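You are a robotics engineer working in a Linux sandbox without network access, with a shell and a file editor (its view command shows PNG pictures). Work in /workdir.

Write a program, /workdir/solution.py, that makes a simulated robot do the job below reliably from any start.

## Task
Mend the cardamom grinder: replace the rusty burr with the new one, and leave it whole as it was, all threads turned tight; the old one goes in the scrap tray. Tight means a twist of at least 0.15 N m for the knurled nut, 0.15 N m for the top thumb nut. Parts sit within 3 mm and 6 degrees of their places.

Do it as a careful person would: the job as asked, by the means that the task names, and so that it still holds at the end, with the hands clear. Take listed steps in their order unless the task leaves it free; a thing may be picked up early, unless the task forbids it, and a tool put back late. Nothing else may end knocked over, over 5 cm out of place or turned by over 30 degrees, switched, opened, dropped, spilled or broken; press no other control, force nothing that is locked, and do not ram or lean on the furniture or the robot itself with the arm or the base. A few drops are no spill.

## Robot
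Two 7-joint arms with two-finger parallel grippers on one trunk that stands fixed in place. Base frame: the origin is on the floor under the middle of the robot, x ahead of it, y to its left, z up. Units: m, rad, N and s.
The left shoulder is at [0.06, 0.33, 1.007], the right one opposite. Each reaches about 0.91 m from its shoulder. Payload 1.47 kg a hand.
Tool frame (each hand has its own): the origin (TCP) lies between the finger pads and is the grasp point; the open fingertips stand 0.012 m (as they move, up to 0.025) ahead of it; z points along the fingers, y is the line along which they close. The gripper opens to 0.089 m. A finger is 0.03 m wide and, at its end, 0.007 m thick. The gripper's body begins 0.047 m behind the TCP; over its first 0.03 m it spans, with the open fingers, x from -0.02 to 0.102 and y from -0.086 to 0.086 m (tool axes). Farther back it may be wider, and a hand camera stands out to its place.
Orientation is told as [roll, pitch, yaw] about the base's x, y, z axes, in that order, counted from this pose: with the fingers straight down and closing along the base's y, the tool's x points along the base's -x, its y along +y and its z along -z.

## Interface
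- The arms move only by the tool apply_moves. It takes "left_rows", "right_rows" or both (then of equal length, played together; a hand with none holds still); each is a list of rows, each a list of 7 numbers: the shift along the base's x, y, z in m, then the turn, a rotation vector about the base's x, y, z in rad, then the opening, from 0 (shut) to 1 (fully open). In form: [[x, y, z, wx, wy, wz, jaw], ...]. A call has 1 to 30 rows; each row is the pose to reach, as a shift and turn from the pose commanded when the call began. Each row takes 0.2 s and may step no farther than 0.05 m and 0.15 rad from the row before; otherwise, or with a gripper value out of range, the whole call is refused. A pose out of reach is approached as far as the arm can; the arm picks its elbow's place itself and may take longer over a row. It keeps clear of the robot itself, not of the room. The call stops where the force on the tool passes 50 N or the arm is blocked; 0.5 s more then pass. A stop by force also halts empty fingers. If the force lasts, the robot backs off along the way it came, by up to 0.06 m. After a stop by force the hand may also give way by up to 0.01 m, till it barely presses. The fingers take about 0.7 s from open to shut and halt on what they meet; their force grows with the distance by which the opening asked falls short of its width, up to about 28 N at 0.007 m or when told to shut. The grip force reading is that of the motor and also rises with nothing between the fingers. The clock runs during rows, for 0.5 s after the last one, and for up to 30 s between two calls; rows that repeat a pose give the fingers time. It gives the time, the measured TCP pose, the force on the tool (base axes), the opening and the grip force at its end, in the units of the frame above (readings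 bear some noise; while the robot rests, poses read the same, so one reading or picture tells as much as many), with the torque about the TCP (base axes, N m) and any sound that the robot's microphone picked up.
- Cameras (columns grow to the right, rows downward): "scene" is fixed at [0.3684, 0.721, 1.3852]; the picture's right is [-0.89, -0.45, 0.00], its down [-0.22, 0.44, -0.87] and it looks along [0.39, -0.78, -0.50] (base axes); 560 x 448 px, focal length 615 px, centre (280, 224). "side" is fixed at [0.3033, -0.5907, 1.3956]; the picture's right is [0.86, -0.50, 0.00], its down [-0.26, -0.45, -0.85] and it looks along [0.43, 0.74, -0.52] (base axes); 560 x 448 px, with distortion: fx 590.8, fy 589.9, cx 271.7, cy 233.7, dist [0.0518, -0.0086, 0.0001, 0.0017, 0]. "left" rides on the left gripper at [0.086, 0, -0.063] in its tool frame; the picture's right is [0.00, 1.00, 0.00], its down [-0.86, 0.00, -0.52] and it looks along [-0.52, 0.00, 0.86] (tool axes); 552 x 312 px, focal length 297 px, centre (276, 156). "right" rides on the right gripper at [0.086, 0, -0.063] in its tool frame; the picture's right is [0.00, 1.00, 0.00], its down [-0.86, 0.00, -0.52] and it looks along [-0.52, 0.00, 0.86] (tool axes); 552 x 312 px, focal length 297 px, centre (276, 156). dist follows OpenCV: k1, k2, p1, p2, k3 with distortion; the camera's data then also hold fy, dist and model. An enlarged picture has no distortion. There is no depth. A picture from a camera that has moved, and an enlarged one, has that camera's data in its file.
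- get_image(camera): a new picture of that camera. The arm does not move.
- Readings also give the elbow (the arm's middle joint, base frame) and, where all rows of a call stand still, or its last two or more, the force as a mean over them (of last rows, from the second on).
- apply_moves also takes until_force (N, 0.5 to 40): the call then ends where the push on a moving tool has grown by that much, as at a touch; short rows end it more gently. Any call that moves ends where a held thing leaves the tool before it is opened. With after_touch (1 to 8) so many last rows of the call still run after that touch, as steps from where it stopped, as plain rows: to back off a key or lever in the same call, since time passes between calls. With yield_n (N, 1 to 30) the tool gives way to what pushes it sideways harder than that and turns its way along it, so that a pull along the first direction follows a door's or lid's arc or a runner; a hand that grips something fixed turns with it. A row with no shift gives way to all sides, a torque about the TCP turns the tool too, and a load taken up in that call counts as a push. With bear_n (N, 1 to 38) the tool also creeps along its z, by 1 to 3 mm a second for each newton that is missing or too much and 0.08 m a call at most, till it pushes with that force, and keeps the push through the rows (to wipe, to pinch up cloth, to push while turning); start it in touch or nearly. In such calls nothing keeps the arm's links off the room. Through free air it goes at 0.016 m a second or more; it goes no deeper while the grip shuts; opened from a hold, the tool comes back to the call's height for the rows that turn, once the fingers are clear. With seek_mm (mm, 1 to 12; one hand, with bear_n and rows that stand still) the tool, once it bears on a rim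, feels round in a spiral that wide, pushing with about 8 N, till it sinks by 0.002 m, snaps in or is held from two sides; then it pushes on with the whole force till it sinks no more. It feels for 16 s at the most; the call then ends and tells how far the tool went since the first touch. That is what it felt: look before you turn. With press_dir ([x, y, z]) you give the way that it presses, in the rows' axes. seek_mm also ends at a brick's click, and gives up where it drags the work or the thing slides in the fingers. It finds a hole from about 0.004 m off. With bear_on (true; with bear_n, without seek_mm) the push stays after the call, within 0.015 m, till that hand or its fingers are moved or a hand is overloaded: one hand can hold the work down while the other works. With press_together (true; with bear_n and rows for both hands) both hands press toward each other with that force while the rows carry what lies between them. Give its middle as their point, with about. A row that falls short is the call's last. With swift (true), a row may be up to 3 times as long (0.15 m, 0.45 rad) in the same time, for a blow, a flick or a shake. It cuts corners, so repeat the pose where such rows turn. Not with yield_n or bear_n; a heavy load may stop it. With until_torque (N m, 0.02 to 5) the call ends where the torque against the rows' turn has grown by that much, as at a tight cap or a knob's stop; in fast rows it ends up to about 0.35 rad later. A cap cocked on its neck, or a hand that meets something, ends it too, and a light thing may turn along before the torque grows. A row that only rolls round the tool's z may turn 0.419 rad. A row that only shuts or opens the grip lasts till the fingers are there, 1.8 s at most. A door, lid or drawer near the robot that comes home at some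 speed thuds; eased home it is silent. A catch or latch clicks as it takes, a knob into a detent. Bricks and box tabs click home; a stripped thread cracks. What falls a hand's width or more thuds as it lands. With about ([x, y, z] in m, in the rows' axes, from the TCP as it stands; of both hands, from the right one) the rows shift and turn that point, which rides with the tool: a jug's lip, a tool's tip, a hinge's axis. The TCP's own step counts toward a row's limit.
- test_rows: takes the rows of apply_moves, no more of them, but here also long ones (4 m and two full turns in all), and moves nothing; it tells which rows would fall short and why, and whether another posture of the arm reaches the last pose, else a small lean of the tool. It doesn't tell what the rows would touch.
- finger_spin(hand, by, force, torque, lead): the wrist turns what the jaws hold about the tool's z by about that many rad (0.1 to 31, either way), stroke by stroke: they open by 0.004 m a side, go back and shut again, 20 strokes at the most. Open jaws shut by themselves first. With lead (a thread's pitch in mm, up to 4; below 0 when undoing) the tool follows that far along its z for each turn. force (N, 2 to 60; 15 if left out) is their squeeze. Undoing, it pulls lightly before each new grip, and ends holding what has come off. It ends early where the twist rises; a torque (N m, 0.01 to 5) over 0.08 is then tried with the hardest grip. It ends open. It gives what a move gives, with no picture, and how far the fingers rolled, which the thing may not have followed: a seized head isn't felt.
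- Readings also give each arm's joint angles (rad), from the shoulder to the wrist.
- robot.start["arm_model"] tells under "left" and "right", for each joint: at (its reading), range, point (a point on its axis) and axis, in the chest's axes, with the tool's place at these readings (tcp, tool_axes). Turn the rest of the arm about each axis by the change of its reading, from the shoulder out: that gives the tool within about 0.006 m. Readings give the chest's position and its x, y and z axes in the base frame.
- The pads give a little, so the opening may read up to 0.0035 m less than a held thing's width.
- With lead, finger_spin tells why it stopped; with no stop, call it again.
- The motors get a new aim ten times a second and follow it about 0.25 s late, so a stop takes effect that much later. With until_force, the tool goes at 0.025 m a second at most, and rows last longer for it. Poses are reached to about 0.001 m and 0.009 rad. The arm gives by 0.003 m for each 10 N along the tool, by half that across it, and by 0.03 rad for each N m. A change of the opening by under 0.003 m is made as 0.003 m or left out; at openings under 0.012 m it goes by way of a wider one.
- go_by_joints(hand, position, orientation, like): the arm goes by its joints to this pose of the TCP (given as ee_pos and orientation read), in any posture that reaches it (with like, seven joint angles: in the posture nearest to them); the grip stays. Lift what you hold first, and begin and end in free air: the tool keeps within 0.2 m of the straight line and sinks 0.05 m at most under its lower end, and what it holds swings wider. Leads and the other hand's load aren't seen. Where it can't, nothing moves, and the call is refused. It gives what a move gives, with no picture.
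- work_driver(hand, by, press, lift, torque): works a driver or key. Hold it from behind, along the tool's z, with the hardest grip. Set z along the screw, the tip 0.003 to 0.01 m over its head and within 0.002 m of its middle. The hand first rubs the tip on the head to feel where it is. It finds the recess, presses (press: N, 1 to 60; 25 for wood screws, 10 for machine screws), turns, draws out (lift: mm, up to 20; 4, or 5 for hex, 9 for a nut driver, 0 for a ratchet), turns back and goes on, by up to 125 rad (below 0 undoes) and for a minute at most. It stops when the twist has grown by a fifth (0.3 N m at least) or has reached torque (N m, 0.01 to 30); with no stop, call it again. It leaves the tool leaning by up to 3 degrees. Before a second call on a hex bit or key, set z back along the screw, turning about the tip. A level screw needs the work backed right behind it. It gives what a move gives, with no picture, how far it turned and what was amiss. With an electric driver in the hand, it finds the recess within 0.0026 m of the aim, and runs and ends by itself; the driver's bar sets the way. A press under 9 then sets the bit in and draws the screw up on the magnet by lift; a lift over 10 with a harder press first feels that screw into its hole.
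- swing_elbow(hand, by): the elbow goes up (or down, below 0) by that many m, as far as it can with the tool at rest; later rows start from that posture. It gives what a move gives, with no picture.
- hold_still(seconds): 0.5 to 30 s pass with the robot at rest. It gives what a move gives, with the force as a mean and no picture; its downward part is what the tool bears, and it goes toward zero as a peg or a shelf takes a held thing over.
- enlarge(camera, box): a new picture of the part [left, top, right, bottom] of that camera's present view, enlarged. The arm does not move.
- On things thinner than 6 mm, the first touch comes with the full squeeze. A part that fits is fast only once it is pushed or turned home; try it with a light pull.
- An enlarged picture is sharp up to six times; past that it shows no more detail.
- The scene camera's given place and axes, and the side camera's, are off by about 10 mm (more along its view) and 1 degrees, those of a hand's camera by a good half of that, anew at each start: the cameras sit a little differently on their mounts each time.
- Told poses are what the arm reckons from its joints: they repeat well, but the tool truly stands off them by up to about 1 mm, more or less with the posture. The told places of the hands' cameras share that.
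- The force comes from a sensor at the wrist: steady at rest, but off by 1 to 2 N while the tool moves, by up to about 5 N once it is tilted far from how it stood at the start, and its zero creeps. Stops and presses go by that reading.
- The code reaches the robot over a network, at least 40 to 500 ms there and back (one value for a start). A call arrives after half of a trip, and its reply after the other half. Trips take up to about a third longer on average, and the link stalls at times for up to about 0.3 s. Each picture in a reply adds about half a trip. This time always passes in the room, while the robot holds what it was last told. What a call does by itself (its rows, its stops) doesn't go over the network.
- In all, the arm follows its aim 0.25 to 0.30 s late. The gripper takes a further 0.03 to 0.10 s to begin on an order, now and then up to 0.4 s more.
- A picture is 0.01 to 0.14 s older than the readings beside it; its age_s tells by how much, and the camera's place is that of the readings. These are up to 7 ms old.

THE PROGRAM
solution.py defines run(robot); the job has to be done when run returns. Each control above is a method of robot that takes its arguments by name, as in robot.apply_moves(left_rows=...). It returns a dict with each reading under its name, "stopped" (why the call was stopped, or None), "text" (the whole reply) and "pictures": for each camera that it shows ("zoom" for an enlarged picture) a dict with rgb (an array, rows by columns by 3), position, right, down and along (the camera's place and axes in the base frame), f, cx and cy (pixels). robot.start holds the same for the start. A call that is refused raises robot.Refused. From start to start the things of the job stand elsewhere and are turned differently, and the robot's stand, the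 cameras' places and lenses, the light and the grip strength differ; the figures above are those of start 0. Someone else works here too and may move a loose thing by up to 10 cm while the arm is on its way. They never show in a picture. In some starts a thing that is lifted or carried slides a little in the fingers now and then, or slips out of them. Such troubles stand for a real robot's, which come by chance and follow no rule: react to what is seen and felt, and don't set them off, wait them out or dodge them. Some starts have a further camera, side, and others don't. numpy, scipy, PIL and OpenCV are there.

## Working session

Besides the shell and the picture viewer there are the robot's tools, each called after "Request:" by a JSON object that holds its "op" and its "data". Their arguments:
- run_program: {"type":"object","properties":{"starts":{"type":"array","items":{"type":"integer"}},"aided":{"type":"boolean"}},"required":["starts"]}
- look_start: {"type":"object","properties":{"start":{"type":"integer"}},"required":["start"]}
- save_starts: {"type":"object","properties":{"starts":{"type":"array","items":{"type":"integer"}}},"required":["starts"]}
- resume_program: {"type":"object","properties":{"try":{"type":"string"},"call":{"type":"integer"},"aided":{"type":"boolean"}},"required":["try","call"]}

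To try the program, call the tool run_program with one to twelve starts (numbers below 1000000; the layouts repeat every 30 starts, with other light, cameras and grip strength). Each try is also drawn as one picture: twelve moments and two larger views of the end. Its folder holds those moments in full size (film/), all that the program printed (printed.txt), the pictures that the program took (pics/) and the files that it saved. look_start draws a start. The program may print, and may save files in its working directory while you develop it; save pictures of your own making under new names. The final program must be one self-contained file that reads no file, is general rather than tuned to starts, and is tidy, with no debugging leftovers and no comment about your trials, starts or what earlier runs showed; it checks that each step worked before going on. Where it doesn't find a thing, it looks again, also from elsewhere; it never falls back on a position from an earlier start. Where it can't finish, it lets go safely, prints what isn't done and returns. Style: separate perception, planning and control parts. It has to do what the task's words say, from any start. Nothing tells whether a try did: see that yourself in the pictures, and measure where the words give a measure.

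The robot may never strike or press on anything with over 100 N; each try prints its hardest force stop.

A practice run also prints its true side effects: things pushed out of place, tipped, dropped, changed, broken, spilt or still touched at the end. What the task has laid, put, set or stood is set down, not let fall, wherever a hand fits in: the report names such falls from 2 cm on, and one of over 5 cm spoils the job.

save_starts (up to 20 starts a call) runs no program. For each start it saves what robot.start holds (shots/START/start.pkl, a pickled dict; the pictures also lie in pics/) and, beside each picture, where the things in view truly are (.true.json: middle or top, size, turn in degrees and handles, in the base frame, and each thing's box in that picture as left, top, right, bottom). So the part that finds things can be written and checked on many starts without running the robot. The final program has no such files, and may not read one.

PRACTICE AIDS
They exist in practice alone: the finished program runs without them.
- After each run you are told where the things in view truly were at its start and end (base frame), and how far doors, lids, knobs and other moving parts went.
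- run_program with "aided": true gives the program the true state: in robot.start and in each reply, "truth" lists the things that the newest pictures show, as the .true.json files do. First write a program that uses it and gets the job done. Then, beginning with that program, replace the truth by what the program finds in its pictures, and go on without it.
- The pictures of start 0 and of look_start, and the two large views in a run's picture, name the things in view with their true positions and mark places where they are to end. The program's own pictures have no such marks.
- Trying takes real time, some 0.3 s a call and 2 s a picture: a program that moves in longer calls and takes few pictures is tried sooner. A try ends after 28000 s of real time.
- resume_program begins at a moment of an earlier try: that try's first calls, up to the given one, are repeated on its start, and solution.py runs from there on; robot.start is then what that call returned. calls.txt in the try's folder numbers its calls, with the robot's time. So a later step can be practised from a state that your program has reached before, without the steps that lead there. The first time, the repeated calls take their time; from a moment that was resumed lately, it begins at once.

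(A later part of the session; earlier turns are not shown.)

```bash
cd /workdir && cat src/40_planning.py src/50_control.py
```

```text
# ======================================================================================
# Planning
# ======================================================================================

WRIST_RANGE = 2.85
HOVER = 0.070
OVER_SHAFT = SHAFT_TOP + 0.007
STRAIGHT_DOWN = 0.543
LEANS = (-0.3, 1.0)


def spare_reach(points, heading, lean):
    """How much farther the arm could stretch with the TCP at these points."""
    along = Pose(np.zeros(3), heading, lean).frame.R[:, 2]
    to_wrist = points - 0.247 * along - SHOULDER
    ahead = to_wrist @ along
    aside = np.sqrt((to_wrist ** 2).sum(-1) - ahead ** 2)
    return 0.6475 - np.hypot(ahead, aside - 0.076)


def within_reach(pose):
    """The pose, drawn towards the shoulder as far as it must be."""
    for _ in range(100):
        if spare_reach(*pose) >= 0:
            break
        pose = pose.shifted(-0.002 * level(azimuth(pose.p)))
    return pose


def wrist_angle(heading, point):
    return wrap(heading - np.arctan2(point[..., 1] - SHOULDER[1], point[..., 0] - SHOULDER[0]))


def wrist_limit(lean):
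    return WRIST_RANGE if abs(lean) < 0.25 else 1.75


def easiest(heading, point):
    """The heading, give or take full turns, that twists the wrist least."""
    return azimuth(point) + float(wrist_angle(heading, point))


def pinch(point, width, heading, lean):
    """The pose that has the fingertips round an upright line, their lowest corners at this point."""
    tool = Pose(np.zeros(3), heading, lean).frame
    pad = tool.out(np.array([-0.013 * np.clip(lean / 0.5, -1, 1), 0.0, finger_reach(width)]))
    pad[2] = -finger_reach(width) * np.cos(lean) - FINGER_HALF * abs(np.sin(lean))
    return Pose(point - pad, heading, lean)


def grasp_pose(part, foot, heading, lean):
    """The pose to grip an upright part as the shaft needs it."""
    return pinch(foot + UP * part.grip, part.width, heading, lean)


class Load(namedtuple('Load', 'part in_hand width serves', defaults=[True])):
    """A part between the jaws: its frame in the tool's, the width that they close on, and
    whether this hold serves to put it on the shaft."""

    @classmethod
    def usual(cls, part, lean):
        return cls(part, grasp_pose(part, np.zeros(3), 0.0, lean).frame.inverse(), part.width)

    @property
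    def upright_lean(self):
        return float(np.arctan2(self.in_hand.R[0, 2], -self.in_hand.R[2, 2]))

    @property
    def lean(self):
        """The lean that holds it about upright or, if the hand has none for that, on its side."""
        wanted = self.upright_lean
        if abs(wanted - np.clip(wanted, *LEANS)) > 0.6:
            wanted -= np.sign(wanted) * np.pi / 2
        return float(np.clip(wanted, *LEANS))

    @property
    def askew(self):
        """Its yaw from the tool's heading."""
        return (self.pose(np.zeros(3), 0.0).frame * self.in_hand).yaw if self.part.period else 0.0

    @property
    def points(self):
        return np.vstack([hand_points(self.width), self.in_hand.out(self.part.surface)])

    def pose(self, foot, heading):
        """The pose that has the part's foot there."""
        pose = Pose(np.zeros(3), heading, self.lean)
        return pose.shifted(foot - pose.frame.out(self.in_hand.p))

    def resting_pose(self, place, heading):
        """The pose in which the part, or else the hand, touches the ground at this place."""
        pose = self.pose(place, heading)
        return pose.shifted(UP * (place[2] - pose.frame.out(self.points)[:, 2].min()))


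def lookouts(middle):
    """Poses from which the camera looks straight down at the work, first from over its middle."""
    for x, y, height in ((-0.07, 0.0, 0.60), (0.06, 0.10, 0.42), (0.04, -0.12, 0.42),
                         (-0.10, 0.22, 0.45), (-0.10, -0.20, 0.45)):
        pose = Pose(np.zeros(3), 0.0, STRAIGHT_DOWN)
        yield within_reach(pose.shifted(middle + [x, y, height] - pose.frame.out(CAMERA_IN_TOOL.p)))


def calibration_poses(body):
    """Poses well over the grinder that see it with the hand turned every way."""
    heading = azimuth(body.p)
    upright = within_reach(Pose(body.p + UP * 0.235 - 0.02 * level(heading), heading, 0.0))
    return [Pose(body.p + UP * 0.245, heading, 0.75), upright,
            upright._replace(heading=heading + 2.1), upright._replace(heading=heading - 2.1)]


@lru_cache(maxsize=64)
def hand_points(opening):
    return surface_of(HAND + finger_solids(opening))


def underside(points):
    """The lowest of the points in each narrow upright column."""
    points = points[np.argsort(points[:, 2])]
    columns = np.floor(points[:, :2] / 0.005).astype(int) @ [1000, 1]
    return points[np.unique(columns, return_index=True)[1]]


class Terrain:
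    """A map of heights. What lies beside and behind the mat is unknown, so it counts as high."""
    CELL, CELLS = 0.002, 560

    def __init__(self, scene, things, known=0.05):
        self.corner = scene.mat.p[:2] - self.CELL * self.CELLS / 2
        self.top = scene.mat.p[2]
        self.heights = np.full((self.CELLS, self.CELLS), self.top + 0.19, np.float32)
        self.grown = {}
        corners = scene.mat.out(lattice([-1, 1], [-1, 1], [0]) * [*(scene.mat_halves + known), 0])
        self.heights[self.covered(np.vstack([corners, corners - [0.5, 0, 0]]))] = -np.inf
        self.heights[:self.cells(corners)[:, 0].min()] = -np.inf
        self.heights = np.maximum(self.heights, self.top - MAT_THICKNESS)
        self.add(scene.mat.out(lattice([-1, 1], [-1, 1], [0]) * [*scene.mat_halves, 0]))
        for thing in things:
            for solid in thing.solids:
                self.add(thing.frame.out(solid.surface))

    def cells(self, points):
        return np.clip(((points[..., :2] - self.corner) / self.CELL).astype(np.int32),
                       0, self.CELLS - 1)

    def covered(self, points):
        mask = np.zeros(self.heights.shape, np.uint8)
        cv2.fillConvexPoly(mask, cv2.convexHull(self.cells(points)[:, ::-1].copy()), 1)
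        return mask > 0

    def add(self, points):
        np.maximum(self.heights, points[:, 2].max(), out=self.heights, where=self.covered(points))

    def lift(self, cloud, places, margin):
        """How far the cloud of points must rise from each place to clear all by a level margin."""
        if margin not in self.grown:
            size = 2 * int(round(margin / self.CELL)) + 1
            disc = cv2.getStructuringElement(cv2.MORPH_ELLIPSE, (size, size))
            self.grown[margin] = cv2.dilate(self.heights, disc)
        cells = self.cells(places[..., None, :] + cloud)
        under = self.grown[margin][cells[..., 0], cells[..., 1]]
        return (under - cloud[:, 2]).max(-1) - places[..., 2]

    def room(self, points, pose):
        """The level margin that the tool's points have in this pose, or -1 if they touch."""
        cloud = underside(pose.frame.out(points) - pose.p)
        return next((margin for margin in (0.014, 0.010, 0.006, 0.004, 0.002)
                     if self.lift(cloud, pose.p, margin) <= 0), -1.0)


def plan_path(terrain, points, start, goal, margin, gap):
    """Poses from start to goal that keep the tool's points clear, and no higher than need be."""
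    stride = max(apart(start.p, goal.p), 0.08 * abs(goal.heading - start.heading),
                 0.15 * abs(goal.lean - start.lean))
    if stride < 0.004:
        return [goal]
    shares = span(0, 1, 0.008 / stride)
    poses = [start.towards(goal, s).at_height(min(start.p[2], goal.p[2])) for s in shares]
    for clearance in (gap, 0.0):
        lifts = [terrain.lift(pose.frame.out(points) - pose.p, pose.p, margin) for pose in poses]
        needed = np.array([pose.p[2] + max(0, lift + clearance) for pose, lift in zip(poses, lifts)]
                          + [start.p[2], goal.p[2]])
        where = np.array([*shares, 0, 1]) * stride
        heights = [(needed - 3 * np.abs(where - here)).max() for here in where[:-2]]
        poses = [within_reach(pose.at_height(z)) for pose, z in zip(poses, heights)]
    return poses + [goal]


def shaft_headings(scene, part, yaw):
    """Headings to hold a part on the shaft with; the jaws lie across a crank's arm or a bar."""
    if not part.period:
        return [azimuth(scene.body.p)]
    turned = [easiest(yaw + angle, scene.body.p) for angle in np.arange(0, 6, part.period)]
    return sorted(turned, key=lambda heading: abs(heading - azimuth(scene.body.p)))


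def plan_shaft_grasp(scene, part, frame):
    """The grasp of a part on the shaft with which the arm can also lift it off."""
    grasps = [grasp_pose(part, frame.p, heading, lean) for lean in part.leans
              for heading in shaft_headings(scene, part, frame.yaw)]
    rise = UP * (scene.body.p[2] + OVER_SHAFT - frame.p[2])
    return max(grasps, key=lambda grasp: min(0.002, spare_reach(*grasp.shifted(rise))))


def plan_cranking(frame, knob, angle):
    """The poses that hold a crank's knob while it is turned by an angle."""
    frames = [frame.moved(spin=UP * angle * share) for share in span(0, 1, 0.05 / abs(angle))]
    points = [frame.out(np.array([knob.x, 0, knob.low + 0.004])) for frame in frames]
    twist = (wrist_angle(frame.yaw, points[0]) + np.pi / 2) % np.pi - np.pi / 2
    headings = azimuth(points[0]) + twist + np.linspace(0, angle, len(points))
    ways = [[pinch(point, knob.width, heading, lean) for point, heading in zip(points, headings)]
            for lean in (0.0, 0.15, 0.3, 0.45)]
    return max(ways, key=lambda way: min(0.015, *(spare_reach(*pose) for pose in way)))


def ways_to_grip(part, frame, lean):
    """Poses that have a handle of a loose part between the jaws, each with that handle."""
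    axis, ground = frame.R[:, 2], frame.out(part.surface)[:, 2].min()
    for handle in part.handles:
        if abs(axis[2]) > 0.9:
            headings = frame.yaw + np.arange(-12, 12) * np.pi / 12
            heights, depth = [handle.low if axis[2] > 0 else handle.high], 0.0
        else:
            headings = part.bearing(frame) + np.array([0, np.pi])
            heights, depth = span(handle.low, handle.high + 0.012, 0.004), 0.012
        for height in heights:
            point = frame.out(np.array([handle.x, 0, height]))
            point[2] = max(point[2] - depth, ground + 1.5 * MM)
            for twist in wrist_angle(headings, point):
                heading = azimuth(point) + np.clip(twist, -WRIST_RANGE, WRIST_RANGE)
                for any_lean in {lean, -0.3, -0.15, 0.0, 0.15, 0.3, 0.45, 0.66, 0.85}:
                    if abs(heading - azimuth(point)) <= wrist_limit(any_lean):
                        yield pinch(point, handle.width, heading, any_lean), handle


def purchase(load, handle):
    """The length of the handle that the pads cover; 0 if the fingers foul the rest of the part."""
    surface = load.in_hand.out(load.part.surface)
    for opening in (handle.width + 0.004, handle.width + SLACK):
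        if any(solid.holds(surface).any() for solid in HAND + finger_solids(opening)):
            return 0.0
    x, _, z = load.in_hand.out(lattice([handle.x], [0], span(handle.low, handle.high, MM))).T
    return MM * np.count_nonzero((np.abs(x) < FINGER_HALF) & (z < finger_reach(handle.width)))


Pick = namedtuple('Pick', 'pose handle serves')


def plan_pick(scene, part, lean):
    """The best grasp of a loose part: the usual one with this lean, if that can be had.

    Its heading is the part's yaw, if that serves, so that the part goes back as it came.
    """
    frame, choices = scene.loose[part], []
    for pose, handle in ways_to_grip(part, frame, lean):
        load = Load(part, pose.frame.inverse() * frame, handle.width)
        covered = spare_reach(*pose.shifted(UP * 0.02)) > 0.002 and purchase(load, handle)
        if covered < 0.005:
            continue
        askew = abs(wrap(pose.heading - frame.yaw))
        usual = (handle is part.handles[0] and pose.lean == lean and frame.tilt < 0.2
                 and not (part.period and np.sin(askew) > 0.3))
        landing = load.resting_pose(np.zeros(3), 0.0).frame * load.in_hand
        fall = landing.out(part.surface)[:, 2].min()
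        merit = (0.012 * usual + 0.5 * min(covered, 0.008) - 0.015 * landing.tilt - fall
                 - 0.001 * abs(pose.heading - azimuth(pose.p)) - 0.002 * askew * (frame.tilt < 0.2)
                 - 0.01 * np.sin(askew) * bool(part.period) - 0.002 * abs(pose.lean - lean)
                 - 0.002 * part.handles.index(handle))
        choices.append((merit, Pick(pose, handle, usual)))
    for known in (0.05, 0.09, 0.15, 0.25):
        terrain = Terrain(scene, scene.obstacles(without=[part]), known)
        best_merit, best = -np.inf, None
        for merit, pick in sorted(choices, key=lambda choice: -choice[0]):
            if merit + 0.010 > best_merit:
                room = min(0.010, terrain.room(hand_points(pick.handle.width + SLACK), pick.pose))
                if room > 0 and merit + room > best_merit:
                    best_merit, best = merit + room, pick
        if best:
            return best
    return None


Spot = namedtuple('Spot', 'foot yaw')


def best_spot(terrain, loads, feet, costs, gap, margin, keep_clear=()):
    """Of these places the cheapest where the part has room, and the hand too in each of its holds."""
    best_cost, best = np.inf, None
    part = loads[0].part
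    low = [cloud[cloud[:, 2] < feet[0, 2] + part.height + 0.005, :2] for cloud in keep_clear]
    for yaw in np.arange(-np.pi, np.pi, np.pi / 10):
        cost, hands = costs, []
        for load in loads:
            pose = load.resting_pose(np.zeros(3), yaw - load.askew)
            twist = np.abs(wrist_angle(pose.heading, feet))
            easy = ((twist < wrist_limit(pose.lean) - 0.2)
                    & (spare_reach(feet + pose.p + UP * 0.05, pose.heading, pose.lean) > 0.006))
            cost = np.where(easy, cost + 0.02 * twist, np.inf)
            hands.append(underside(pose.frame.out(hand_points(load.width + SLACK))))
        shape = underside(Frame.upright(np.zeros(3), yaw).out(part.surface))
        fit = np.flatnonzero(cost < best_cost)
        for cloud, clearance in [(shape, gap)] + [(hand, margin) for hand in hands]:
            fit = fit[terrain.lift(cloud, feet[fit], clearance) <= 0.5 * MM]
        for index in fit[np.argsort(cost[fit])]:
            outline = (shape + feet[index])[:, None, :2]
            if all(np.linalg.norm(outline - cloud, axis=2).min(initial=1) > margin for cloud in low):
                best_cost, best = cost[index], Spot(feet[index], yaw)
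                break
    return best


def plan_parking(scene, held, leans):
    """A spot on the mat for the held part, which leaves room for the others that leans lists.

    At each spot there is room for the hand to grip the part with its lean.
    """
    feet = scene.mat.out(lattice(*(span(-h, h, 0.01) for h in scene.mat_halves), [0.0]))
    keep_clear = []
    if NEW_BURR in scene.loose:
        stripped = copy(scene)
        stripped.stack = {}
        pick = plan_pick(stripped, NEW_BURR, NEW_BURR.leans[0])
        keep_clear += [underside(pick.pose.frame.out(hand_points(NEW_BURR.opening)))] if pick else []
    for gap, margin in ((0.030, 0.014), (0.022, 0.010), (0.014, 0.008), (0.008, 0.004)):
        spots, parked, hands = {}, [], list(keep_clear)
        for part in sorted(leans, key=lambda part: -part.width - part.radius):
            gone = [other for other in leans if other.seat >= part.seat]
            terrain = Terrain(scene, scene.obstacles(without=gone) + parked)
            inner = feet[scene.on_mat(feet, gap + min(part.radius, 0.03))]
            far = np.maximum(0, np.linalg.norm((inner - SHOULDER)[:, :2], axis=1) - 0.66)
            costs = np.linalg.norm(inner - scene.body.p, axis=1) + 0.5 * far
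            loads = [held] * (part is held.part) + [Load.usual(part, leans[part])]
            spot = spots[part] = best_spot(terrain, loads, inner, costs, gap, margin, hands)
            if spot is None:
                break
            parked += part.at(Frame.upright(*spot))
            grasp = grasp_pose(part, *spot, leans[part])
            hands.append(underside(grasp.frame.out(hand_points(part.opening))))
        else:
            return spots[held.part]
    return None


def plan_scrapping(scene, held):
    """A spot for the held part in the tray."""
    across = span(-0.024, 0.024, 0.006)
    feet = scene.tray.out(lattice(across, across, [TRAY_FLOOR]))
    costs = 3 * np.linalg.norm(feet - scene.tray.p, axis=1)
    terrain = Terrain(scene, scene.obstacles())
    spots = (best_spot(terrain, [held], feet, costs, 0.008, margin) for margin in (0.010, 0.004))
    return next((spot for spot in spots if spot), None)


# ======================================================================================
# Control
# ======================================================================================

class Mishap(Exception):
    """A step went wrong in a way that another attempt may mend."""


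class Slipped(Mishap):
    """The part has left the fingers."""


class Stuck(Exception):
    """The job can't be finished."""


class Arm:
    """The left arm. Its poses are those that the hand camera tells, so both agree."""
    DOWN = np.diag([-1.0, 1.0, -1.0])
    EASY_POSTURE = [0.2, 0.1, 0.25, 1.5, -0.1, 0.9, 0.45]
    ROLL_STEP, TURN_STEP = 0.41, 0.135

    def __init__(self, robot):
        self.robot = robot
        self.reading = robot.start
        self.aim = None
        self.drift = np.zeros(3)
        self.jaw = FULL_OPENING
        self.gripped = None

    @property
    def tool(self):
        turned = Rotation.from_euler('xyz', self.reading['left_orientation']).as_matrix()
        return Frame(self.reading['left_ee_pos'] + self.drift, turned @ self.DOWN)

    @property
    def force(self):
        return np.array(self.reading['left_force'])

    @property
    def twist(self):
        return self.reading['left_moment'][2]

    @property
    def opening(self):
        return self.reading['left_grip_width']

    @property
    def wrist(self):
        return self.reading['left_joint angles'][6]

    def clear_other_arm(self):
        """Swing the right arm aside about its shoulder."""
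        arm = np.array(self.reading['right_ee_pos']) - SHOULDER * [1, -1, 1]
        rows = [[*(turn(UP * angle) @ arm - arm), 0, 0, angle, 1] for angle in -span(0, 0.9, 0.08)]
        self.reading = self.robot.apply_moves(right_rows=np.array(rows[1:]).tolist())

    def unfold(self, pose):
        """Go to a pose in the posture that all later moves keep."""
        angles = Rotation.from_matrix(pose.frame.R @ self.DOWN).as_euler('xyz')
        self.reading = self.robot.go_by_joints(hand='left', position=(pose.p - self.drift).tolist(),
                                               orientation=angles.tolist(), like=self.EASY_POSTURE)
        self.aim = pose

    def align(self, tool):
        """Take note of where a picture, taken in free air, tells that the tool is."""
        shift = tool.p - self.tool.p
        self.drift += shift
        self.aim = self.aim.shifted((shift + tool.p - self.aim.p) / 2)

    def measured_pose(self, near):
        tool = self.tool
        heading = np.arctan2(tool.R[0, 1], -tool.R[1, 1])
        lean = np.arctan2(tool.R[2, 0], -tool.R[2, 2])
        return Pose(tool.p, near.heading + wrap(heading - near.heading), float(lean))

    def resume_from(self, path):
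        """After a stop, find where on the path the commanded pose has come to rest."""
        fine = [a.towards(b, s) for a, b in zip(path, path[1:]) for s in span(0, 1, 0.05)]
        tool = self.tool
        near = min(fine, key=lambda pose: np.linalg.norm(pose.p - tool.p)
                   + 0.05 * np.linalg.norm(pose.frame.R - tool.R))
        measured = self.measured_pose(near)
        if apart(near.p, tool.p) > 1.5 * MM or abs(near.lean - measured.lean) > 0.02:
            return measured
        return near.at_height(tool.p[2])

    def play(self, poses, jaws=None, **guards):
        """Run one row for each pose. Tells whether the arm was stopped on the way."""
        jaws = jaws or [self.jaw] * len(poses)
        while poses:
            rows = self.rows(poses, jaws)
            self.reading = self.robot.apply_moves(left_rows=rows, **guards)
            path, self.jaw = [self.aim, *poses[:len(rows)]], jaws[len(rows) - 1]
            poses, jaws = poses[len(rows):], jaws[len(rows):]
            stopped = bool(self.reading['stopped'])
            self.aim = self.resume_from(path) if stopped else path[-1]
            if self.gripped and self.opening < self.gripped - 0.006:
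                self.gripped = None
                raise Slipped('it left the fingers')
            if stopped:
                return True
        return False

    def rows(self, poses, jaws):
        """The rows for as many of the poses as go into one call."""
        rows, back = [], self.aim.frame.R.T
        rolling = all(pose.lean == self.aim.lean == 0 for pose in poses[:30])
        for pose, jaw in zip(poses[:30], jaws):
            if rolling:
                spin = UP * (pose.heading - self.aim.heading)
            else:
                spin = Rotation.from_matrix(pose.frame.R @ back).as_rotvec()
                if rows and np.linalg.norm(spin - rows[-1][3:6]) > 0.148:
                    break
            rows.append(np.array([*(pose.p - self.aim.p), *spin, min(1, jaw / FULL_OPENING)]).tolist())
        return rows

    def move(self, way, step, **guards):
        """Follow straight lines through the poses, by at most a step in each row."""
        way = [self.aim, *way]
        legs = [max(np.linalg.norm(b.p - a.p) / step, 1e-6,
                    np.hypot(b.heading - a.heading, b.lean - a.lean) / self.TURN_STEP)
                for a, b in zip(way, way[1:])]
        ends = np.cumsum([0, *legs])
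        poses = []
        for at in span(0, ends[-1], 1)[1:-1]:
            leg = np.searchsorted(ends, at) - 1
            poses.append(way[leg].towards(way[leg + 1], (at - ends[leg]) / legs[leg]))
        return self.play(poses + way[-1:], **guards)

    def fly(self, way, step):
        """Move through free air, and make sure of having got there."""
        unloaded = self.force
        for _ in range(2):
            stopped = self.move(way, step)
            measured = self.measured_pose(self.aim)
            if stopped or np.linalg.norm(self.force - unloaded) > 7:
                self.aim = measured
                self.move([measured.shifted(UP * 0.02)], 0.01)
                raise Mishap('the hand met something on its way')
            if (np.linalg.norm(measured.p - self.aim.p) < 2.5 * MM
                    and np.linalg.norm(self.tool.R - self.aim.frame.R) < 0.04):
                return
            self.aim, way = measured, way[-1:]
        if np.linalg.norm(self.aim.p - way[-1].p) > 0.005:
            raise Mishap('the arm does not reach that far')

    def lower(self, pose, force=3.5):
        """Creep to the pose till something is felt. Tells how far above it the tool ended."""
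        self.move([pose], 0.003, until_force=force)
        return self.tool.p[2] - pose.p[2]

    def seek(self):
        """Feel round, pressing down lightly, till the held part finds its way on."""
        self.play([self.aim] * 2, bear_n=8, seek_mm=3, press_dir=[0, 0, -1])
        self.aim = self.aim._replace(p=self.tool.p)

    def open(self, width):
        self.gripped = None
        self.play([self.aim], [width])

    def shut_on(self, width, poses=()):
        """Shut the jaws, after going through any poses, on something this wide."""
        poses = list(poses) or [self.aim]
        self.play(poses, [self.jaw] * (len(poses) - 1) + [0.0])
        if abs(self.opening - width) > 0.004:
            raise Mishap('the jaws did not close on it')
        self.gripped = self.opening

    def yield_sideways(self, unloaded):
        """Move till something gripped that can't move aside pushes no more."""
        for _ in range(3):
            push = (self.force - unloaded) * [1, 1, 0]
            if np.linalg.norm(push) < 2:
                return
            self.play([self.aim.shifted(np.clip(push * 0.2 * MM, -2 * MM, 2 * MM))])

    def rolled(self, angle, rise, step=ROLL_STEP):
        """The poses that roll the upright tool by an angle while it rises."""
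        end = Pose(self.aim.p + UP * rise, self.aim.heading + angle, 0.0)
        return [self.aim.towards(end, s) for s in span(0, 1, step / max(abs(angle), step))[1:]]

    def regrip(self, part, wrist):
        """Let go of a nut, roll the wrist to this angle and grip the nut again."""
        poses = [self.aim, *self.rolled(wrist - self.wrist, 0.0)]
        self.gripped, self.jaw = None, part.width + 0.010
        self.shut_on(part.width, poses + poses[-1:])

    def tug(self):
        """Pull lightly on the held nut. Tells whether its thread holds it; if not, it is lifted."""
        low, height = self.aim, self.tool.p[2]
        stopped = self.move([low.shifted(UP * 0.005)], 0.001, until_force=5)
        held = stopped or self.tool.p[2] < height + 0.002
        if held:
            self.move([low], 0.002)
        return held

    def unscrew(self, nut, turns):
        """Turn a nut off its thread; it is on by about so many turns. Ends holding it."""
        unloaded, done = self.force, 0.0
        while done < 2 * np.pi * (THREAD_TURNS + 4):
            self.regrip(nut, -WRIST_RANGE)
            self.yield_sideways(unloaded)
            angle = WRIST_RANGE - self.wrist
            self.play(self.rolled(angle, nut.pitch * angle / (2 * np.pi)))
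            done += angle
            if done > 2 * np.pi * turns + 1 and not self.tug():
                return
        raise Stuck(f'the {nut.name} does not come off')

    def run_down(self, nut, turns):
        """Turn a nut down its thread till it meets resistance, due in about so many turns."""
        unloaded, left = self.force, 2 * np.pi * turns - 1.0
        while left > -2 * np.pi * 2.5:
            if self.wrist < 0.6 - WRIST_RANGE or not self.gripped:
                self.regrip(nut, WRIST_RANGE)
                self.yield_sideways(unloaded)
            angle = self.wrist + WRIST_RANGE
            angle, step = (min(angle, left), self.ROLL_STEP) if left > 0.3 else (min(angle, 3), 0.12)
            sink = nut.pitch * angle / (2 * np.pi) * (self.force[2] - unloaded[2] < 5)
            if self.play(self.rolled(-angle, -sink, step), until_torque=0.08):
                return
            left -= angle
        raise Mishap('it does not take to its thread')

    def tighten(self, nut):
        """Twist a nut that has run down till it is firm. Tells the twist that it has borne.

        Where the fingers creep round it before that, brisk strokes take it as far as they can.
        """
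        self.open(nut.width + 0.010)
        unloaded = self.twist
        self.regrip(nut, WRIST_RANGE)
        twists = [self.twist - unloaded]
        for _ in range(16):
            self.play(self.rolled(-np.clip((FIRM - twists[-1]) / 3.5, 0.025, 0.06), 0.0) * 2)
            twists.append(self.twist - unloaded)
            if twists[-1] > FIRM:
                return twists[-1]
        for stroke in range(2):
            if stroke:
                self.regrip(nut, WRIST_RANGE)
            self.play(self.rolled(-WRIST_RANGE - self.wrist, 0.0, 0.3))
            twists.append(self.twist - unloaded)
        return max(twists)

    def loosen(self, nut):
        """Back a nut off its seat by half a turn."""
        unloaded = self.force
        self.regrip(nut, -np.pi / 2)
        self.yield_sideways(unloaded)
        self.play(self.rolled(np.pi, nut.pitch / 2, 0.2))
        self.open(nut.opening)
```

```bash
cd /workdir && cat src/60_job.py
```

```text
# ======================================================================================
# The job
# ======================================================================================

class Job:
    FIRST_GUESS = np.array([0.695, 0.07, 0.74])
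    ATTEMPTS = 7

    def __init__(self, robot):
        self.arm, self.camera, self.scene = Arm(robot), Camera(robot), Scene()
        self.load = None
        self.yaws = {}
        self.done = []

    # ---- Seeing ------------------------------------------------------------------------

    def dressed(self, view):
        """The view, made to know what of it the fingers and their load hide."""
        self.arm.align(view.tool)
        view.in_the_way = [Thing(finger_solids(self.arm.opening), view.tool)]
        if self.load:
            self.sight_load(view)
        return view

    def look(self, point, radius):
        return self.dressed(self.camera.close_up(self.arm.tool, point, radius))

    def overviews(self):
        """Overviews of the work from one lookout after another."""
        for pose in lookouts(self.scene.mat.p if self.scene.mat else self.FIRST_GUESS):
            if self.scene.body:
                self.travel(pose, FULL_OPENING)
            else:
                self.arm.unfold(pose)
            yield self.dressed(self.camera.overview())

    def get_bearings(self):
        """Find the grinder, learn from it how the camera sits, and then find the rest."""
        scene = self.scene
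        self.arm.clear_other_arm()
        for overview in self.overviews():
            scene.mat, scene.mat_halves = find_mat(overview, self.FIRST_GUESS[2]) or (None, None)
            fit = scene.mat and find_grinder(overview, scene)
            if borne_out(fit, 0.5):
                break
        else:
            raise Stuck('the grinder is not to be seen')
        scene.body = fit.frame
        self.calibrate_camera()
        overview.camera = overview.told * self.camera.mount
        scene.mat, scene.mat_halves = find_mat(overview, scene.body.p[2])
        if not self.take_stock(overview, [NEW_BURR]):
            self.survey(NEW_BURR)

    def calibrate_camera(self):
        scene = self.scene
        for _ in range(3):
            sightings = []
            for pose in calibration_poses(scene.body):
                if pose.lean == self.arm.aim.lean == 0 and apart(pose.p, self.arm.aim.p) < 0.003:
                    self.arm.play(self.arm.rolled(pose.heading - self.arm.aim.heading, 0.0))
                else:
                    self.arm.fly([pose], 0.045)
                view = self.look(scene.body.p + UP * 0.12, 0.085)
                fit = track(view, scene.grinder, scene.body, 0.02 if sightings else 0.035,
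                            LOOSELY * [1, 1, 2, 0.3, 0.3, 1], rises=span(-0.024, 0.024, 0.006))
                if not sightings:
                    scene.body = Frame.upright(fit.frame.p, fit.frame.yaw)
                    for part in (HOPPER, CRANK):
                        place = fit.frame * scene.stack[part]
                        place = best_yaw(view, part.at(place), place)
                        place = refine(view, part.at, place, STANDING, scene.things([part])).frame
                        scene.stack[part] = Frame.upright(UP * part.seat, place.yaw - fit.frame.yaw)
                if borne_out(fit, 0.5):
                    sightings.append((view, Frame(fit.frame.p, fit.frame.R)))
            if len(sightings) == 4:
                self.camera.mount, scene.body, miss = calibrate(sightings, scene.grinder)
                if miss < 0.8:
                    self.yaws = {part: frame.yaw for part, frame in scene.stack.items()}
                    return
            fit = find_grinder(next(self.overviews()), scene)
            scene.body = fit.frame if borne_out(fit, 0.5) else scene.body
        raise Stuck('the pictures of the grinder do not agree')

    def take_stock(self, view, wanted):
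        """Note where an overview shows the things. Tells whether it leaves none wanted."""
        scene = self.scene
        fit = track_grinder(view, scene)
        if not borne_out(fit):
            fit = find_grinder(view, scene)
        if borne_out(fit):
            scene.body = Frame.upright((*fit.frame.p[:2], scene.mat.p[2]), fit.frame.yaw)
        scene.tray = find_tray(view, scene.mat.p[2]) or scene.tray
        for part in [part for part in scene.loose if part not in wanted]:
            fit = track_loose(view, scene, part, 0.004)
            if fit.count > 45 and fit.support < 0.45:
                scene.forget(part)
                wanted.append(part)
        for part in list(wanted):
            fit = find_loose(view, scene, part, scene.mat.p, 0.42)
            if borne_out(fit, 0.65) and fit.count > 40:
                scene.loose[part] = fit.frame
                wanted.remove(part)
        return scene.tray is not None and not wanted

    def survey(self, *wanted):
        """Look over the whole work, from one place after another, till all is accounted for."""
        wanted = list(wanted)
        for view in self.overviews():
            self.scene.surprises = []
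            for part in wanted:
                self.scene.forget(part)
            if self.take_stock(view, wanted):
                return
        raise Stuck(f'the {wanted[0].name if wanted else "tray"} is not to be seen')

    def sight_grinder(self, view):
        fit = track_grinder(view, self.scene)
        if not borne_out(fit, 0.5):
            self.survey()
            raise Mishap('the grinder was not where it had been')
        self.scene.body = fit.frame

    def sight_on_shaft(self, part):
        """Look at a part from over the shaft; note and tell whether it is on it."""
        scene = self.scene
        expected = scene.stack.get(part, Frame.upright(UP * part.seat, self.yaws.get(part, 0.0)))
        grasp = plan_shaft_grasp(scene, part, scene.body * expected)
        self.travel(self.over_shaft(grasp), part.opening)
        view = self.look(scene.body.p + UP * max(part.seat, 0.09), 0.062)
        self.sight_grinder(view)
        fit = track_on_shaft(view, scene, part, expected.p[2] - 0.002, expected.p[2] + 0.002,
                             scene.body.yaw + expected.yaw, 0.4)
        if not borne_out(fit, 0.75):
            anywhere = track_on_shaft(view, scene, part, part.seat - 0.002, SHAFT_TOP,
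                                      scene.body.yaw, np.pi)
            fit = max(fit, anywhere, key=evidence)
        there = borne_out(fit, 0.55 if part in scene.stack else 0.72)
        scene.forget(part)
        if there:
            scene.stack[part] = scene.body.inverse() * fit.frame
        return there

    def sight_loose(self, part):
        """Look at a loose part from close by; note and tell whether it is there."""
        scene = self.scene
        middle = scene.loose[part].out(part.middle)
        view = self.look(middle, 0.06)
        fit = track_loose(view, scene, part, 0.008)
        if not borne_out(fit, 0.8):
            found = find_loose(view, scene, part, middle, 0.045)
            fit = max([fit, found] if borne_out(found, 0.65) else [fit], key=evidence)
        scene.forget(part)
        if borne_out(fit):
            scene.loose[part] = fit.frame
        return borne_out(fit)

    def sight_load(self, view):
        """Measure how the held part sits in the fingers."""
        view.in_the_way = [Thing(finger_solids(self.arm.opening), view.tool)]
        fit = track_held(view, self.load)
        if borne_out(fit, 0.45):
            self.load = self.load._replace(in_hand=view.tool.inverse() * fit.frame)
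        view.in_the_way += self.load.part.at(view.tool * self.load.in_hand)

    def yaw_error(self, part):
        """Look how far a part on the shaft is turned from how it was."""
        scene = self.scene
        known = scene.stack[part]
        self.rise()
        if not self.sight_on_shaft(part):
            scene.stack[part] = known
        turned = scene.stack[part].yaw - self.yaws[part]
        return (turned + part.period / 2) % part.period - part.period / 2

    # ---- Moving about ------------------------------------------------------------------

    def travel(self, goal, opening=None):
        """Go to a pose round or over the things; with a part in hand, low and gently."""
        arm, goal = self.arm, within_reach(goal)
        if self.load:
            points, margin, gap, step = self.load.points, 0.014, 0.012, 0.024
        else:
            points = hand_points(max(arm.opening, opening))
            margin, gap, step = 0.020, 0.020, 0.045
            if opening > arm.jaw + 0.02:
                self.rise()
            arm.jaw = opening
        terrain = Terrain(self.scene, self.scene.obstacles())
        arm.fly(plan_path(terrain, points, arm.aim, goal, margin, gap), step)

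    def rise(self, height=0.0):
        """Draw the open fingers straight up, out of the things and at least to this height."""
        arm, terrain = self.arm, Terrain(self.scene, self.scene.obstacles(), known=0.2)
        cloud = arm.aim.frame.out(hand_points(arm.opening)) - arm.aim.p
        lift = max(terrain.lift(cloud, arm.aim.p, 0.020) + 0.015, height - arm.aim.p[2])
        if lift > 0:
            arm.fly([within_reach(arm.aim.shifted(UP * lift * s)) for s in (0.5, 1)], 0.03)

    def over_shaft(self, pose):
        return pose.at_height(self.scene.body.p[2] + 0.208)

    def working_lean(self, part):
        frame = self.scene.body * Frame.upright(UP * part.seat, self.yaws.get(part, 0.0))
        return plan_shaft_grasp(self.scene, part, frame).lean

    # ---- Taking and putting ------------------------------------------------------------

    def reach_down(self, part, frame, grasp):
        """Bring the open fingers down round a part."""
        tips = grasp.frame.out(hand_points(self.arm.jaw))[:, 2].min()
        near = frame.out(part.surface)
        near = near[np.linalg.norm((near - grasp.p)[:, :2], axis=1) < 0.045]
        self.arm.fly([grasp.shifted(UP * (near[:, 2].max() - tips + 0.004))], 0.03)
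        if self.arm.lower(grasp) > 0.003:
            raise Mishap('the fingers met something')

    def hold(self, part, frame, handle, serves=True):
        """Note a part as held; the jaws have brought its handle to their middle."""
        self.scene.forget(part)
        if not part.period and frame.tilt < 0.2:
            frame = frame.moved(spin=UP * (self.arm.aim.heading - frame.yaw))
        in_hand = self.arm.tool.inverse() * frame
        aside = in_hand.out(np.array([handle.x, 0, (handle.low + handle.high) / 2]))[1]
        self.load = Load(part, in_hand.moved((0, -aside, 0)), handle.width, serves)

    def take_off(self, part):
        """Take a part off the shaft."""
        arm, scene = self.arm, self.scene
        if not self.sight_on_shaft(part):
            raise Mishap('it is not on the shaft')
        frame = scene.place_of(part)
        if part.pitch:
            frame = Frame.upright((*scene.body.p[:2], frame.p[2]))
        grasp = plan_shaft_grasp(scene, part, frame)
        self.reach_down(part, frame, grasp)
        if part.pitch:
            turns = THREAD_TURNS - max(0.0, scene.stack[part].p[2] - part.seat - MM) / part.pitch
            arm.unscrew(part, turns)
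            frame = Frame.upright(frame.p + arm.aim.p - grasp.p)
        else:
            unloaded = arm.force
            arm.shut_on(part.width)
            arm.yield_sideways(unloaded)
        self.hold(part, frame, part.handles[0])
        top = arm.aim.shifted(UP * (scene.body.p[2] + OVER_SHAFT - frame.p[2]))
        arm.fly([top], 0.012)

    def pick_up(self, part):
        """Pick up a loose part, looking for it anew whenever it is not where it was."""
        arm, scene = self.arm, self.scene
        for _ in range(6):
            if part not in scene.loose:
                self.survey(part)
            frame, pick = scene.loose[part], plan_pick(scene, part, self.working_lean(part))
            if pick is None:
                raise Mishap('there is no room to grip it')
            hover = pick.pose.shifted(UP * (HOVER - min(part.grip, 0.02)))
            self.travel(hover, pick.handle.width + SLACK)
            if not self.sight_loose(part):
                scene.decoys.append(frame.out(part.middle))
                continue
            seen = scene.loose[part]
            swing = wrap(part.bearing(seen) - part.bearing(frame))
            if np.linalg.norm(seen.p - frame.p) < 0.004 and abs(swing) < 0.1:
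                break
        else:
            raise Mishap('it is not where it seemed to be')
        scene.decoys = []
        grasp = Pose(seen.p + turn(UP * swing) @ (pick.pose.p - frame.p),
                     pick.pose.heading + swing, pick.pose.lean)
        self.reach_down(part, seen, grasp)
        arm.shut_on(pick.handle.width)
        self.hold(part, seen, pick.handle, pick.serves)
        arm.fly([within_reach(arm.aim.shifted(UP * rise)) for rise in (0.025, 0.05)], 0.016)

    def set_down(self, spot, ground):
        """Put the held part down on a spot, if the ground there has the colour that it should."""
        arm, scene, part = self.arm, self.scene, self.load.part
        heading = easiest(spot.yaw - self.load.askew, spot.foot)
        self.travel(self.load.resting_pose(spot.foot, heading).shifted(
            UP * 0.062 - 0.02 * level(heading)))
        view = self.look(spot.foot + UP * 0.03, 0.07)
        footprint = Frame.upright(*spot).out(underside(part.surface) * [1, 1, 0])
        around = np.vstack([footprint + shift for shift in circle(0.005, 4)]
                           + [spot.foot + circle(part.width / 2 + 0.014, 24)])
        around = around[scene.on_mat(around, 0.003)]
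        known = scene.things() if ground is is_blue else scene.grinder(scene.body)
        if ground_flaws(view, ground, around, known) > 3 + 4 * len(scene.surprises) ** 2:
            scene.surprises.append(spot.foot)
            raise Mishap('the place for it had changed')
        pose = self.load.resting_pose(spot.foot, heading)
        self.travel(pose.shifted(UP * 0.012))
        for _ in range(3):
            if arm.lower(pose.shifted(-UP * 0.005), 2.5) < 0.008:
                break
        else:
            arm.move([pose.shifted(UP * 0.06)], 0.012)
            scene.surprises.append(spot.foot)
            raise Mishap('something is under it')
        frame = self.let_go()
        scene.loose[part] = Frame.upright((*frame.p[:2], spot.foot[2]), frame.yaw)
        self.rise(arm.aim.p[2] + 0.05)
        if not self.sight_loose(part):
            raise Mishap('it does not stay where it was put')

    def let_go(self):
        """Open the fingers; tells where the part was."""
        load, self.load = self.load, None
        frame = self.arm.tool * load.in_hand
        self.arm.open(load.width + SLACK)
        return frame

    def park(self):
        """Put the held part on the mat, leaving room for those still to come off."""
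        scene, part = self.scene, self.load.part
        later = [other for other in ABOVE_BURR if other in scene.stack and RUSTY_BURR in scene.stack]
        for parts in (later + [part], [part]):
            spot = plan_parking(scene, self.load, {other: self.working_lean(other) for other in parts})
            if spot:
                return self.set_down(spot, is_blue)
        raise Stuck(f'there is no room on the mat for the {part.name}')

    def insertion_pose(self, height, yaw):
        """The pose that holds the part on the shaft's axis with its foot at this height."""
        load, body = self.load, self.scene.body
        heading = max(shaft_headings(self.scene, load.part, body.yaw + yaw - load.askew),
                      key=lambda h: min(0.002, spare_reach(*load.pose(body.p + UP * OVER_SHAFT, h))))
        return load.pose(body.p + UP * height, heading)

    def slide_down(self, height, yaw):
        """Lower the held part from over the shaft to this height. Tells whether it got there."""
        arm = self.arm
        goal = self.insertion_pose(height - 0.003, yaw)
        for attempt in range(5):
            if arm.lower(goal) < 0.0047:
                return True
            foot = (arm.tool * self.load.in_hand).p
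            self.sight_load(self.camera.close_up(arm.tool, foot + self.load.part.middle, 0.05))
            goal = goal.at_height(self.insertion_pose(height - 0.003, yaw).p[2])
            if attempt and arm.tool.p[2] - goal.p[2] > 0.0047:
                arm.seek()
                goal = arm.aim.at_height(goal.p[2])
        return False

    def put_on(self, yaw):
        """Slide the held part down the shaft to its seat, or start a nut on its thread."""
        arm, scene, part = self.arm, self.scene, self.load.part
        rest = part.seat + THREAD_TURNS * part.pitch
        self.travel(self.insertion_pose(OVER_SHAFT + 0.008, yaw))
        for _ in range(2):
            self.sight_grinder(self.look(scene.body.p + UP * 0.15, 0.06))
            arm.fly([within_reach(self.insertion_pose(SHAFT_TOP + 0.004, yaw))], 0.012)
            if self.slide_down(rest, yaw) and (not part.pitch or self.start_thread()):
                frame = self.let_go()
                scene.stack[part] = Frame.upright(UP * rest, frame.yaw - scene.body.yaw)
                return
            height = self.insertion_pose(OVER_SHAFT + 0.002, yaw).p[2]
            arm.fly([arm.aim.at_height(height)], 0.012)
        self.load = self.load._replace(serves=False)
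        raise Mishap('it does not go onto the shaft')

    def start_thread(self):
        """Give the held nut a part of a turn about its own axis. Tells whether it has taken."""
        arm, load = self.arm, self.load
        foot = (arm.aim.frame * load.in_hand).p - UP * 0.7 * MM
        arm.move([load.pose(foot, arm.aim.heading - angle) for angle in span(0, 1.2, 0.25)], 0.003)
        return arm.tug()

    def reach_for_nut(self, nut):
        """Bring the open fingers round a nut that is on the shaft."""
        arm, scene = self.arm, self.scene
        frame = Frame(scene.body.p + UP * scene.stack[nut].p[2])
        grasp = grasp_pose(nut, frame.p, azimuth(frame.p), 0.0)
        if np.linalg.norm(arm.aim.p - grasp.p) > 0.012:
            self.travel(self.over_shaft(grasp), nut.opening)
            self.reach_down(nut, frame, grasp)
        else:
            arm.fly([grasp._replace(heading=arm.aim.heading)], 0.003)

    def screw_home(self, nut):
        """Run a nut that is on the shaft down its thread, and tighten it."""
        arm, scene = self.arm, self.scene
        self.reach_for_nut(nut)
        arm.run_down(nut, (scene.stack[nut].p[2] - nut.seat) / nut.pitch - 0.2)
        scene.stack[nut] = Frame(UP * nut.seat)
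        twist = arm.tighten(nut)
        arm.open(nut.opening)
        if twist < TIGHT:
            raise Mishap(f'it bore a twist of only {twist:.2f} N m')
        print(f'The {nut.name} is tight: {twist:.2f} N m.')

    def swing(self, part, nut, angle):
        """Turn the part under a loose nut: the fingers straddle the nut and push the part's spoke."""
        arm, scene = self.arm, self.scene
        opening, sense = nut.width + 0.009, np.sign(angle)
        spoke = next(solid for solid in part.solids if isinstance(solid, Block))
        corner = np.array([FINGER_HALF, opening / 2])
        idle = np.arctan2(corner[1], corner[0]) - np.arcsin(spoke.high[1] / np.linalg.norm(corner))
        frame = scene.place_of(part)
        heading = min((easiest(frame.yaw + flip, frame.p) for flip in (0, np.pi)),
                      key=lambda h: abs(h + sense * idle - azimuth(frame.p)))
        tips = scene.body.p + UP * (part.seat + spoke.high[2] - 0.005)
        pose = pinch(tips, opening, heading, 0.0)
        self.travel(self.over_shaft(pose), opening)
        self.reach_down(nut, scene.place_of(nut), pose)
        arm.play(arm.rolled(sense * idle + angle, 0.0, 0.1), until_torque=0.1)
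        arm.play(arm.rolled(-sense * 0.3, 0.0))
        self.rise()

    def crank_round(self, angle):
        """Turn the crank a little way by its knob."""
        arm, frame, knob = self.arm, self.scene.place_of(CRANK), CRANK.handles[-1]
        poses = plan_cranking(frame, knob, angle)
        self.travel(self.over_shaft(poses[0]), knob.width + SLACK)
        self.reach_down(CRANK, frame, poses[0])
        arm.shut_on(knob.width)
        arm.move(poses[1:], 0.003, until_force=8)
        arm.open(knob.width + SLACK)
        self.rise()

    def square_up(self, part, nut, error):
        """Turn the part under a tight nut back by its error, and leave the nut tight."""
        if part is CRANK:
            self.crank_round(-error)
            if error > 0:
                return
        else:
            self.reach_for_nut(nut)
            self.arm.loosen(nut)
            self.scene.stack[nut] = Frame(UP * (nut.seat + nut.pitch / 2))
            for _ in range(4):
                error = self.yaw_error(part)
                if abs(error) < 0.03:
                    break
                self.swing(part, nut, -np.clip(error, -0.8, 0.8))
        self.screw_home(nut)

    def fasten(self, nut):
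        """Tighten a nut, and see to it that the part under it is turned as it was."""
        under = ABOVE_BURR[ABOVE_BURR.index(nut) - 1]
        self.screw_home(nut)
        for _ in range(4):
            error = self.yaw_error(under)
            if abs(error) < 0.06:
                return
            self.square_up(under, nut, error)

    def take(self, part):
        """Get the part into the fingers, in any way."""
        if part in self.scene.stack:
            self.take_off(part)
        elif not self.load:
            self.pick_up(part)

    # ---- The steps ---------------------------------------------------------------------

    def remove(self, part):
        scene = self.scene
        if part in scene.loose and not plan_pick(scene, part, self.working_lean(part)):
            return
        self.take(part)
        self.park()
        if scene.surprises:
            self.survey()

    def scrap(self, part):
        if self.load and self.scene.surprises:
            self.park()
        if self.scene.surprises:
            self.survey()
        self.take(part)
        spot = plan_scrapping(self.scene, self.load)
        if spot is None:
            raise Stuck('the tray is out of reach')
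        self.set_down(spot, is_red)

    def seated(self, part, slack=0.0):
        """Whether a part was seen on its seat. The crank droops there till its nut is on."""
        frame = self.scene.stack.get(part)
        rise, tilt = (0.0055, 0.2) if part is CRANK else (0.003 + slack, 0.08)
        return (frame is not None and -0.003 < frame.p[2] - part.seat < rise
                and apart(frame.p, (0, 0)) < 0.003 and frame.tilt < tilt)

    def fit(self, part):
        if not self.seated(part, THREAD_TURNS * part.pitch):
            for _ in range(5):
                self.take(part)
                if self.load.serves:
                    break
                self.park()
            else:
                raise Mishap('it could not be gripped the right way')
            self.put_on(self.yaws.get(part, 0.0) + DRAG.get(part, 0.0))
        if part.pitch:
            self.fasten(part)
        self.rise()
        if not (self.sight_on_shaft(part) and self.seated(part)):
            raise Mishap('it does not sit on its seat')

    def check(self, part):
        """See that the scrapped part still lies in the tray."""
        self.survey()
        if self.load or not self.scene.in_tray(self.scene.loose[part].out(part.middle)):
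            self.scrap(part)

    def recover(self, part, mishap):
        """Find out how things stand after a mishap."""
        arm, scene = self.arm, self.scene
        if isinstance(mishap, Slipped):
            self.load = None
            scene.forget(part)
        if self.load:
            return
        arm.open(min(FULL_OPENING, max(arm.opening, part.width) + 0.013))
        self.rise()
        if part in scene.loose or not self.sight_on_shaft(part):
            self.survey(part)

    def persist(self, step, part):
        """Carry out a step, trying again after each mishap."""
        mishap = None
        for _ in range(self.ATTEMPTS):
            try:
                if mishap:
                    self.recover(part, mishap)
                step(part)
                self.done.append((step.__name__, part))
                return
            except Mishap as trouble:
                print(f'Trouble with the {part.name}: {trouble}.')
                mishap = trouble
        raise Stuck(f'the {part.name} gave trouble again and again')

    def steps(self):
        return ([(self.remove, part) for part in reversed(ABOVE_BURR)] + [(self.scrap, RUSTY_BURR)]
                + [(self.fit, part) for part in (NEW_BURR, *ABOVE_BURR)] + [(self.check, RUSTY_BURR)])

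    def work(self):
        self.get_bearings()
        for step, part in self.steps():
            self.persist(step, part)

    def withdraw(self):
        """Put down what is held and take the hand away from the work."""
        if self.load:
            self.park()
        if self.scene.body:
            self.arm.open(self.arm.opening + 0.013)
            self.rise()
            self.travel(next(lookouts(self.scene.mat.p)), FULL_OPENING)


def run(robot):
    job = Job(robot)
    for stage in (job.work, job.withdraw):
        try:
            stage()
        except (Mishap, Stuck, robot.Refused) as reason:
            print(f'Stopped: {reason}.')
    undone = [f'{step.__name__} the {part.name}' for step, part in job.steps()
              if (step.__name__, part) not in job.done]
    print('Not done: ' + ', '.join(undone) + '.' if undone else 'The grinder is mended.')
```

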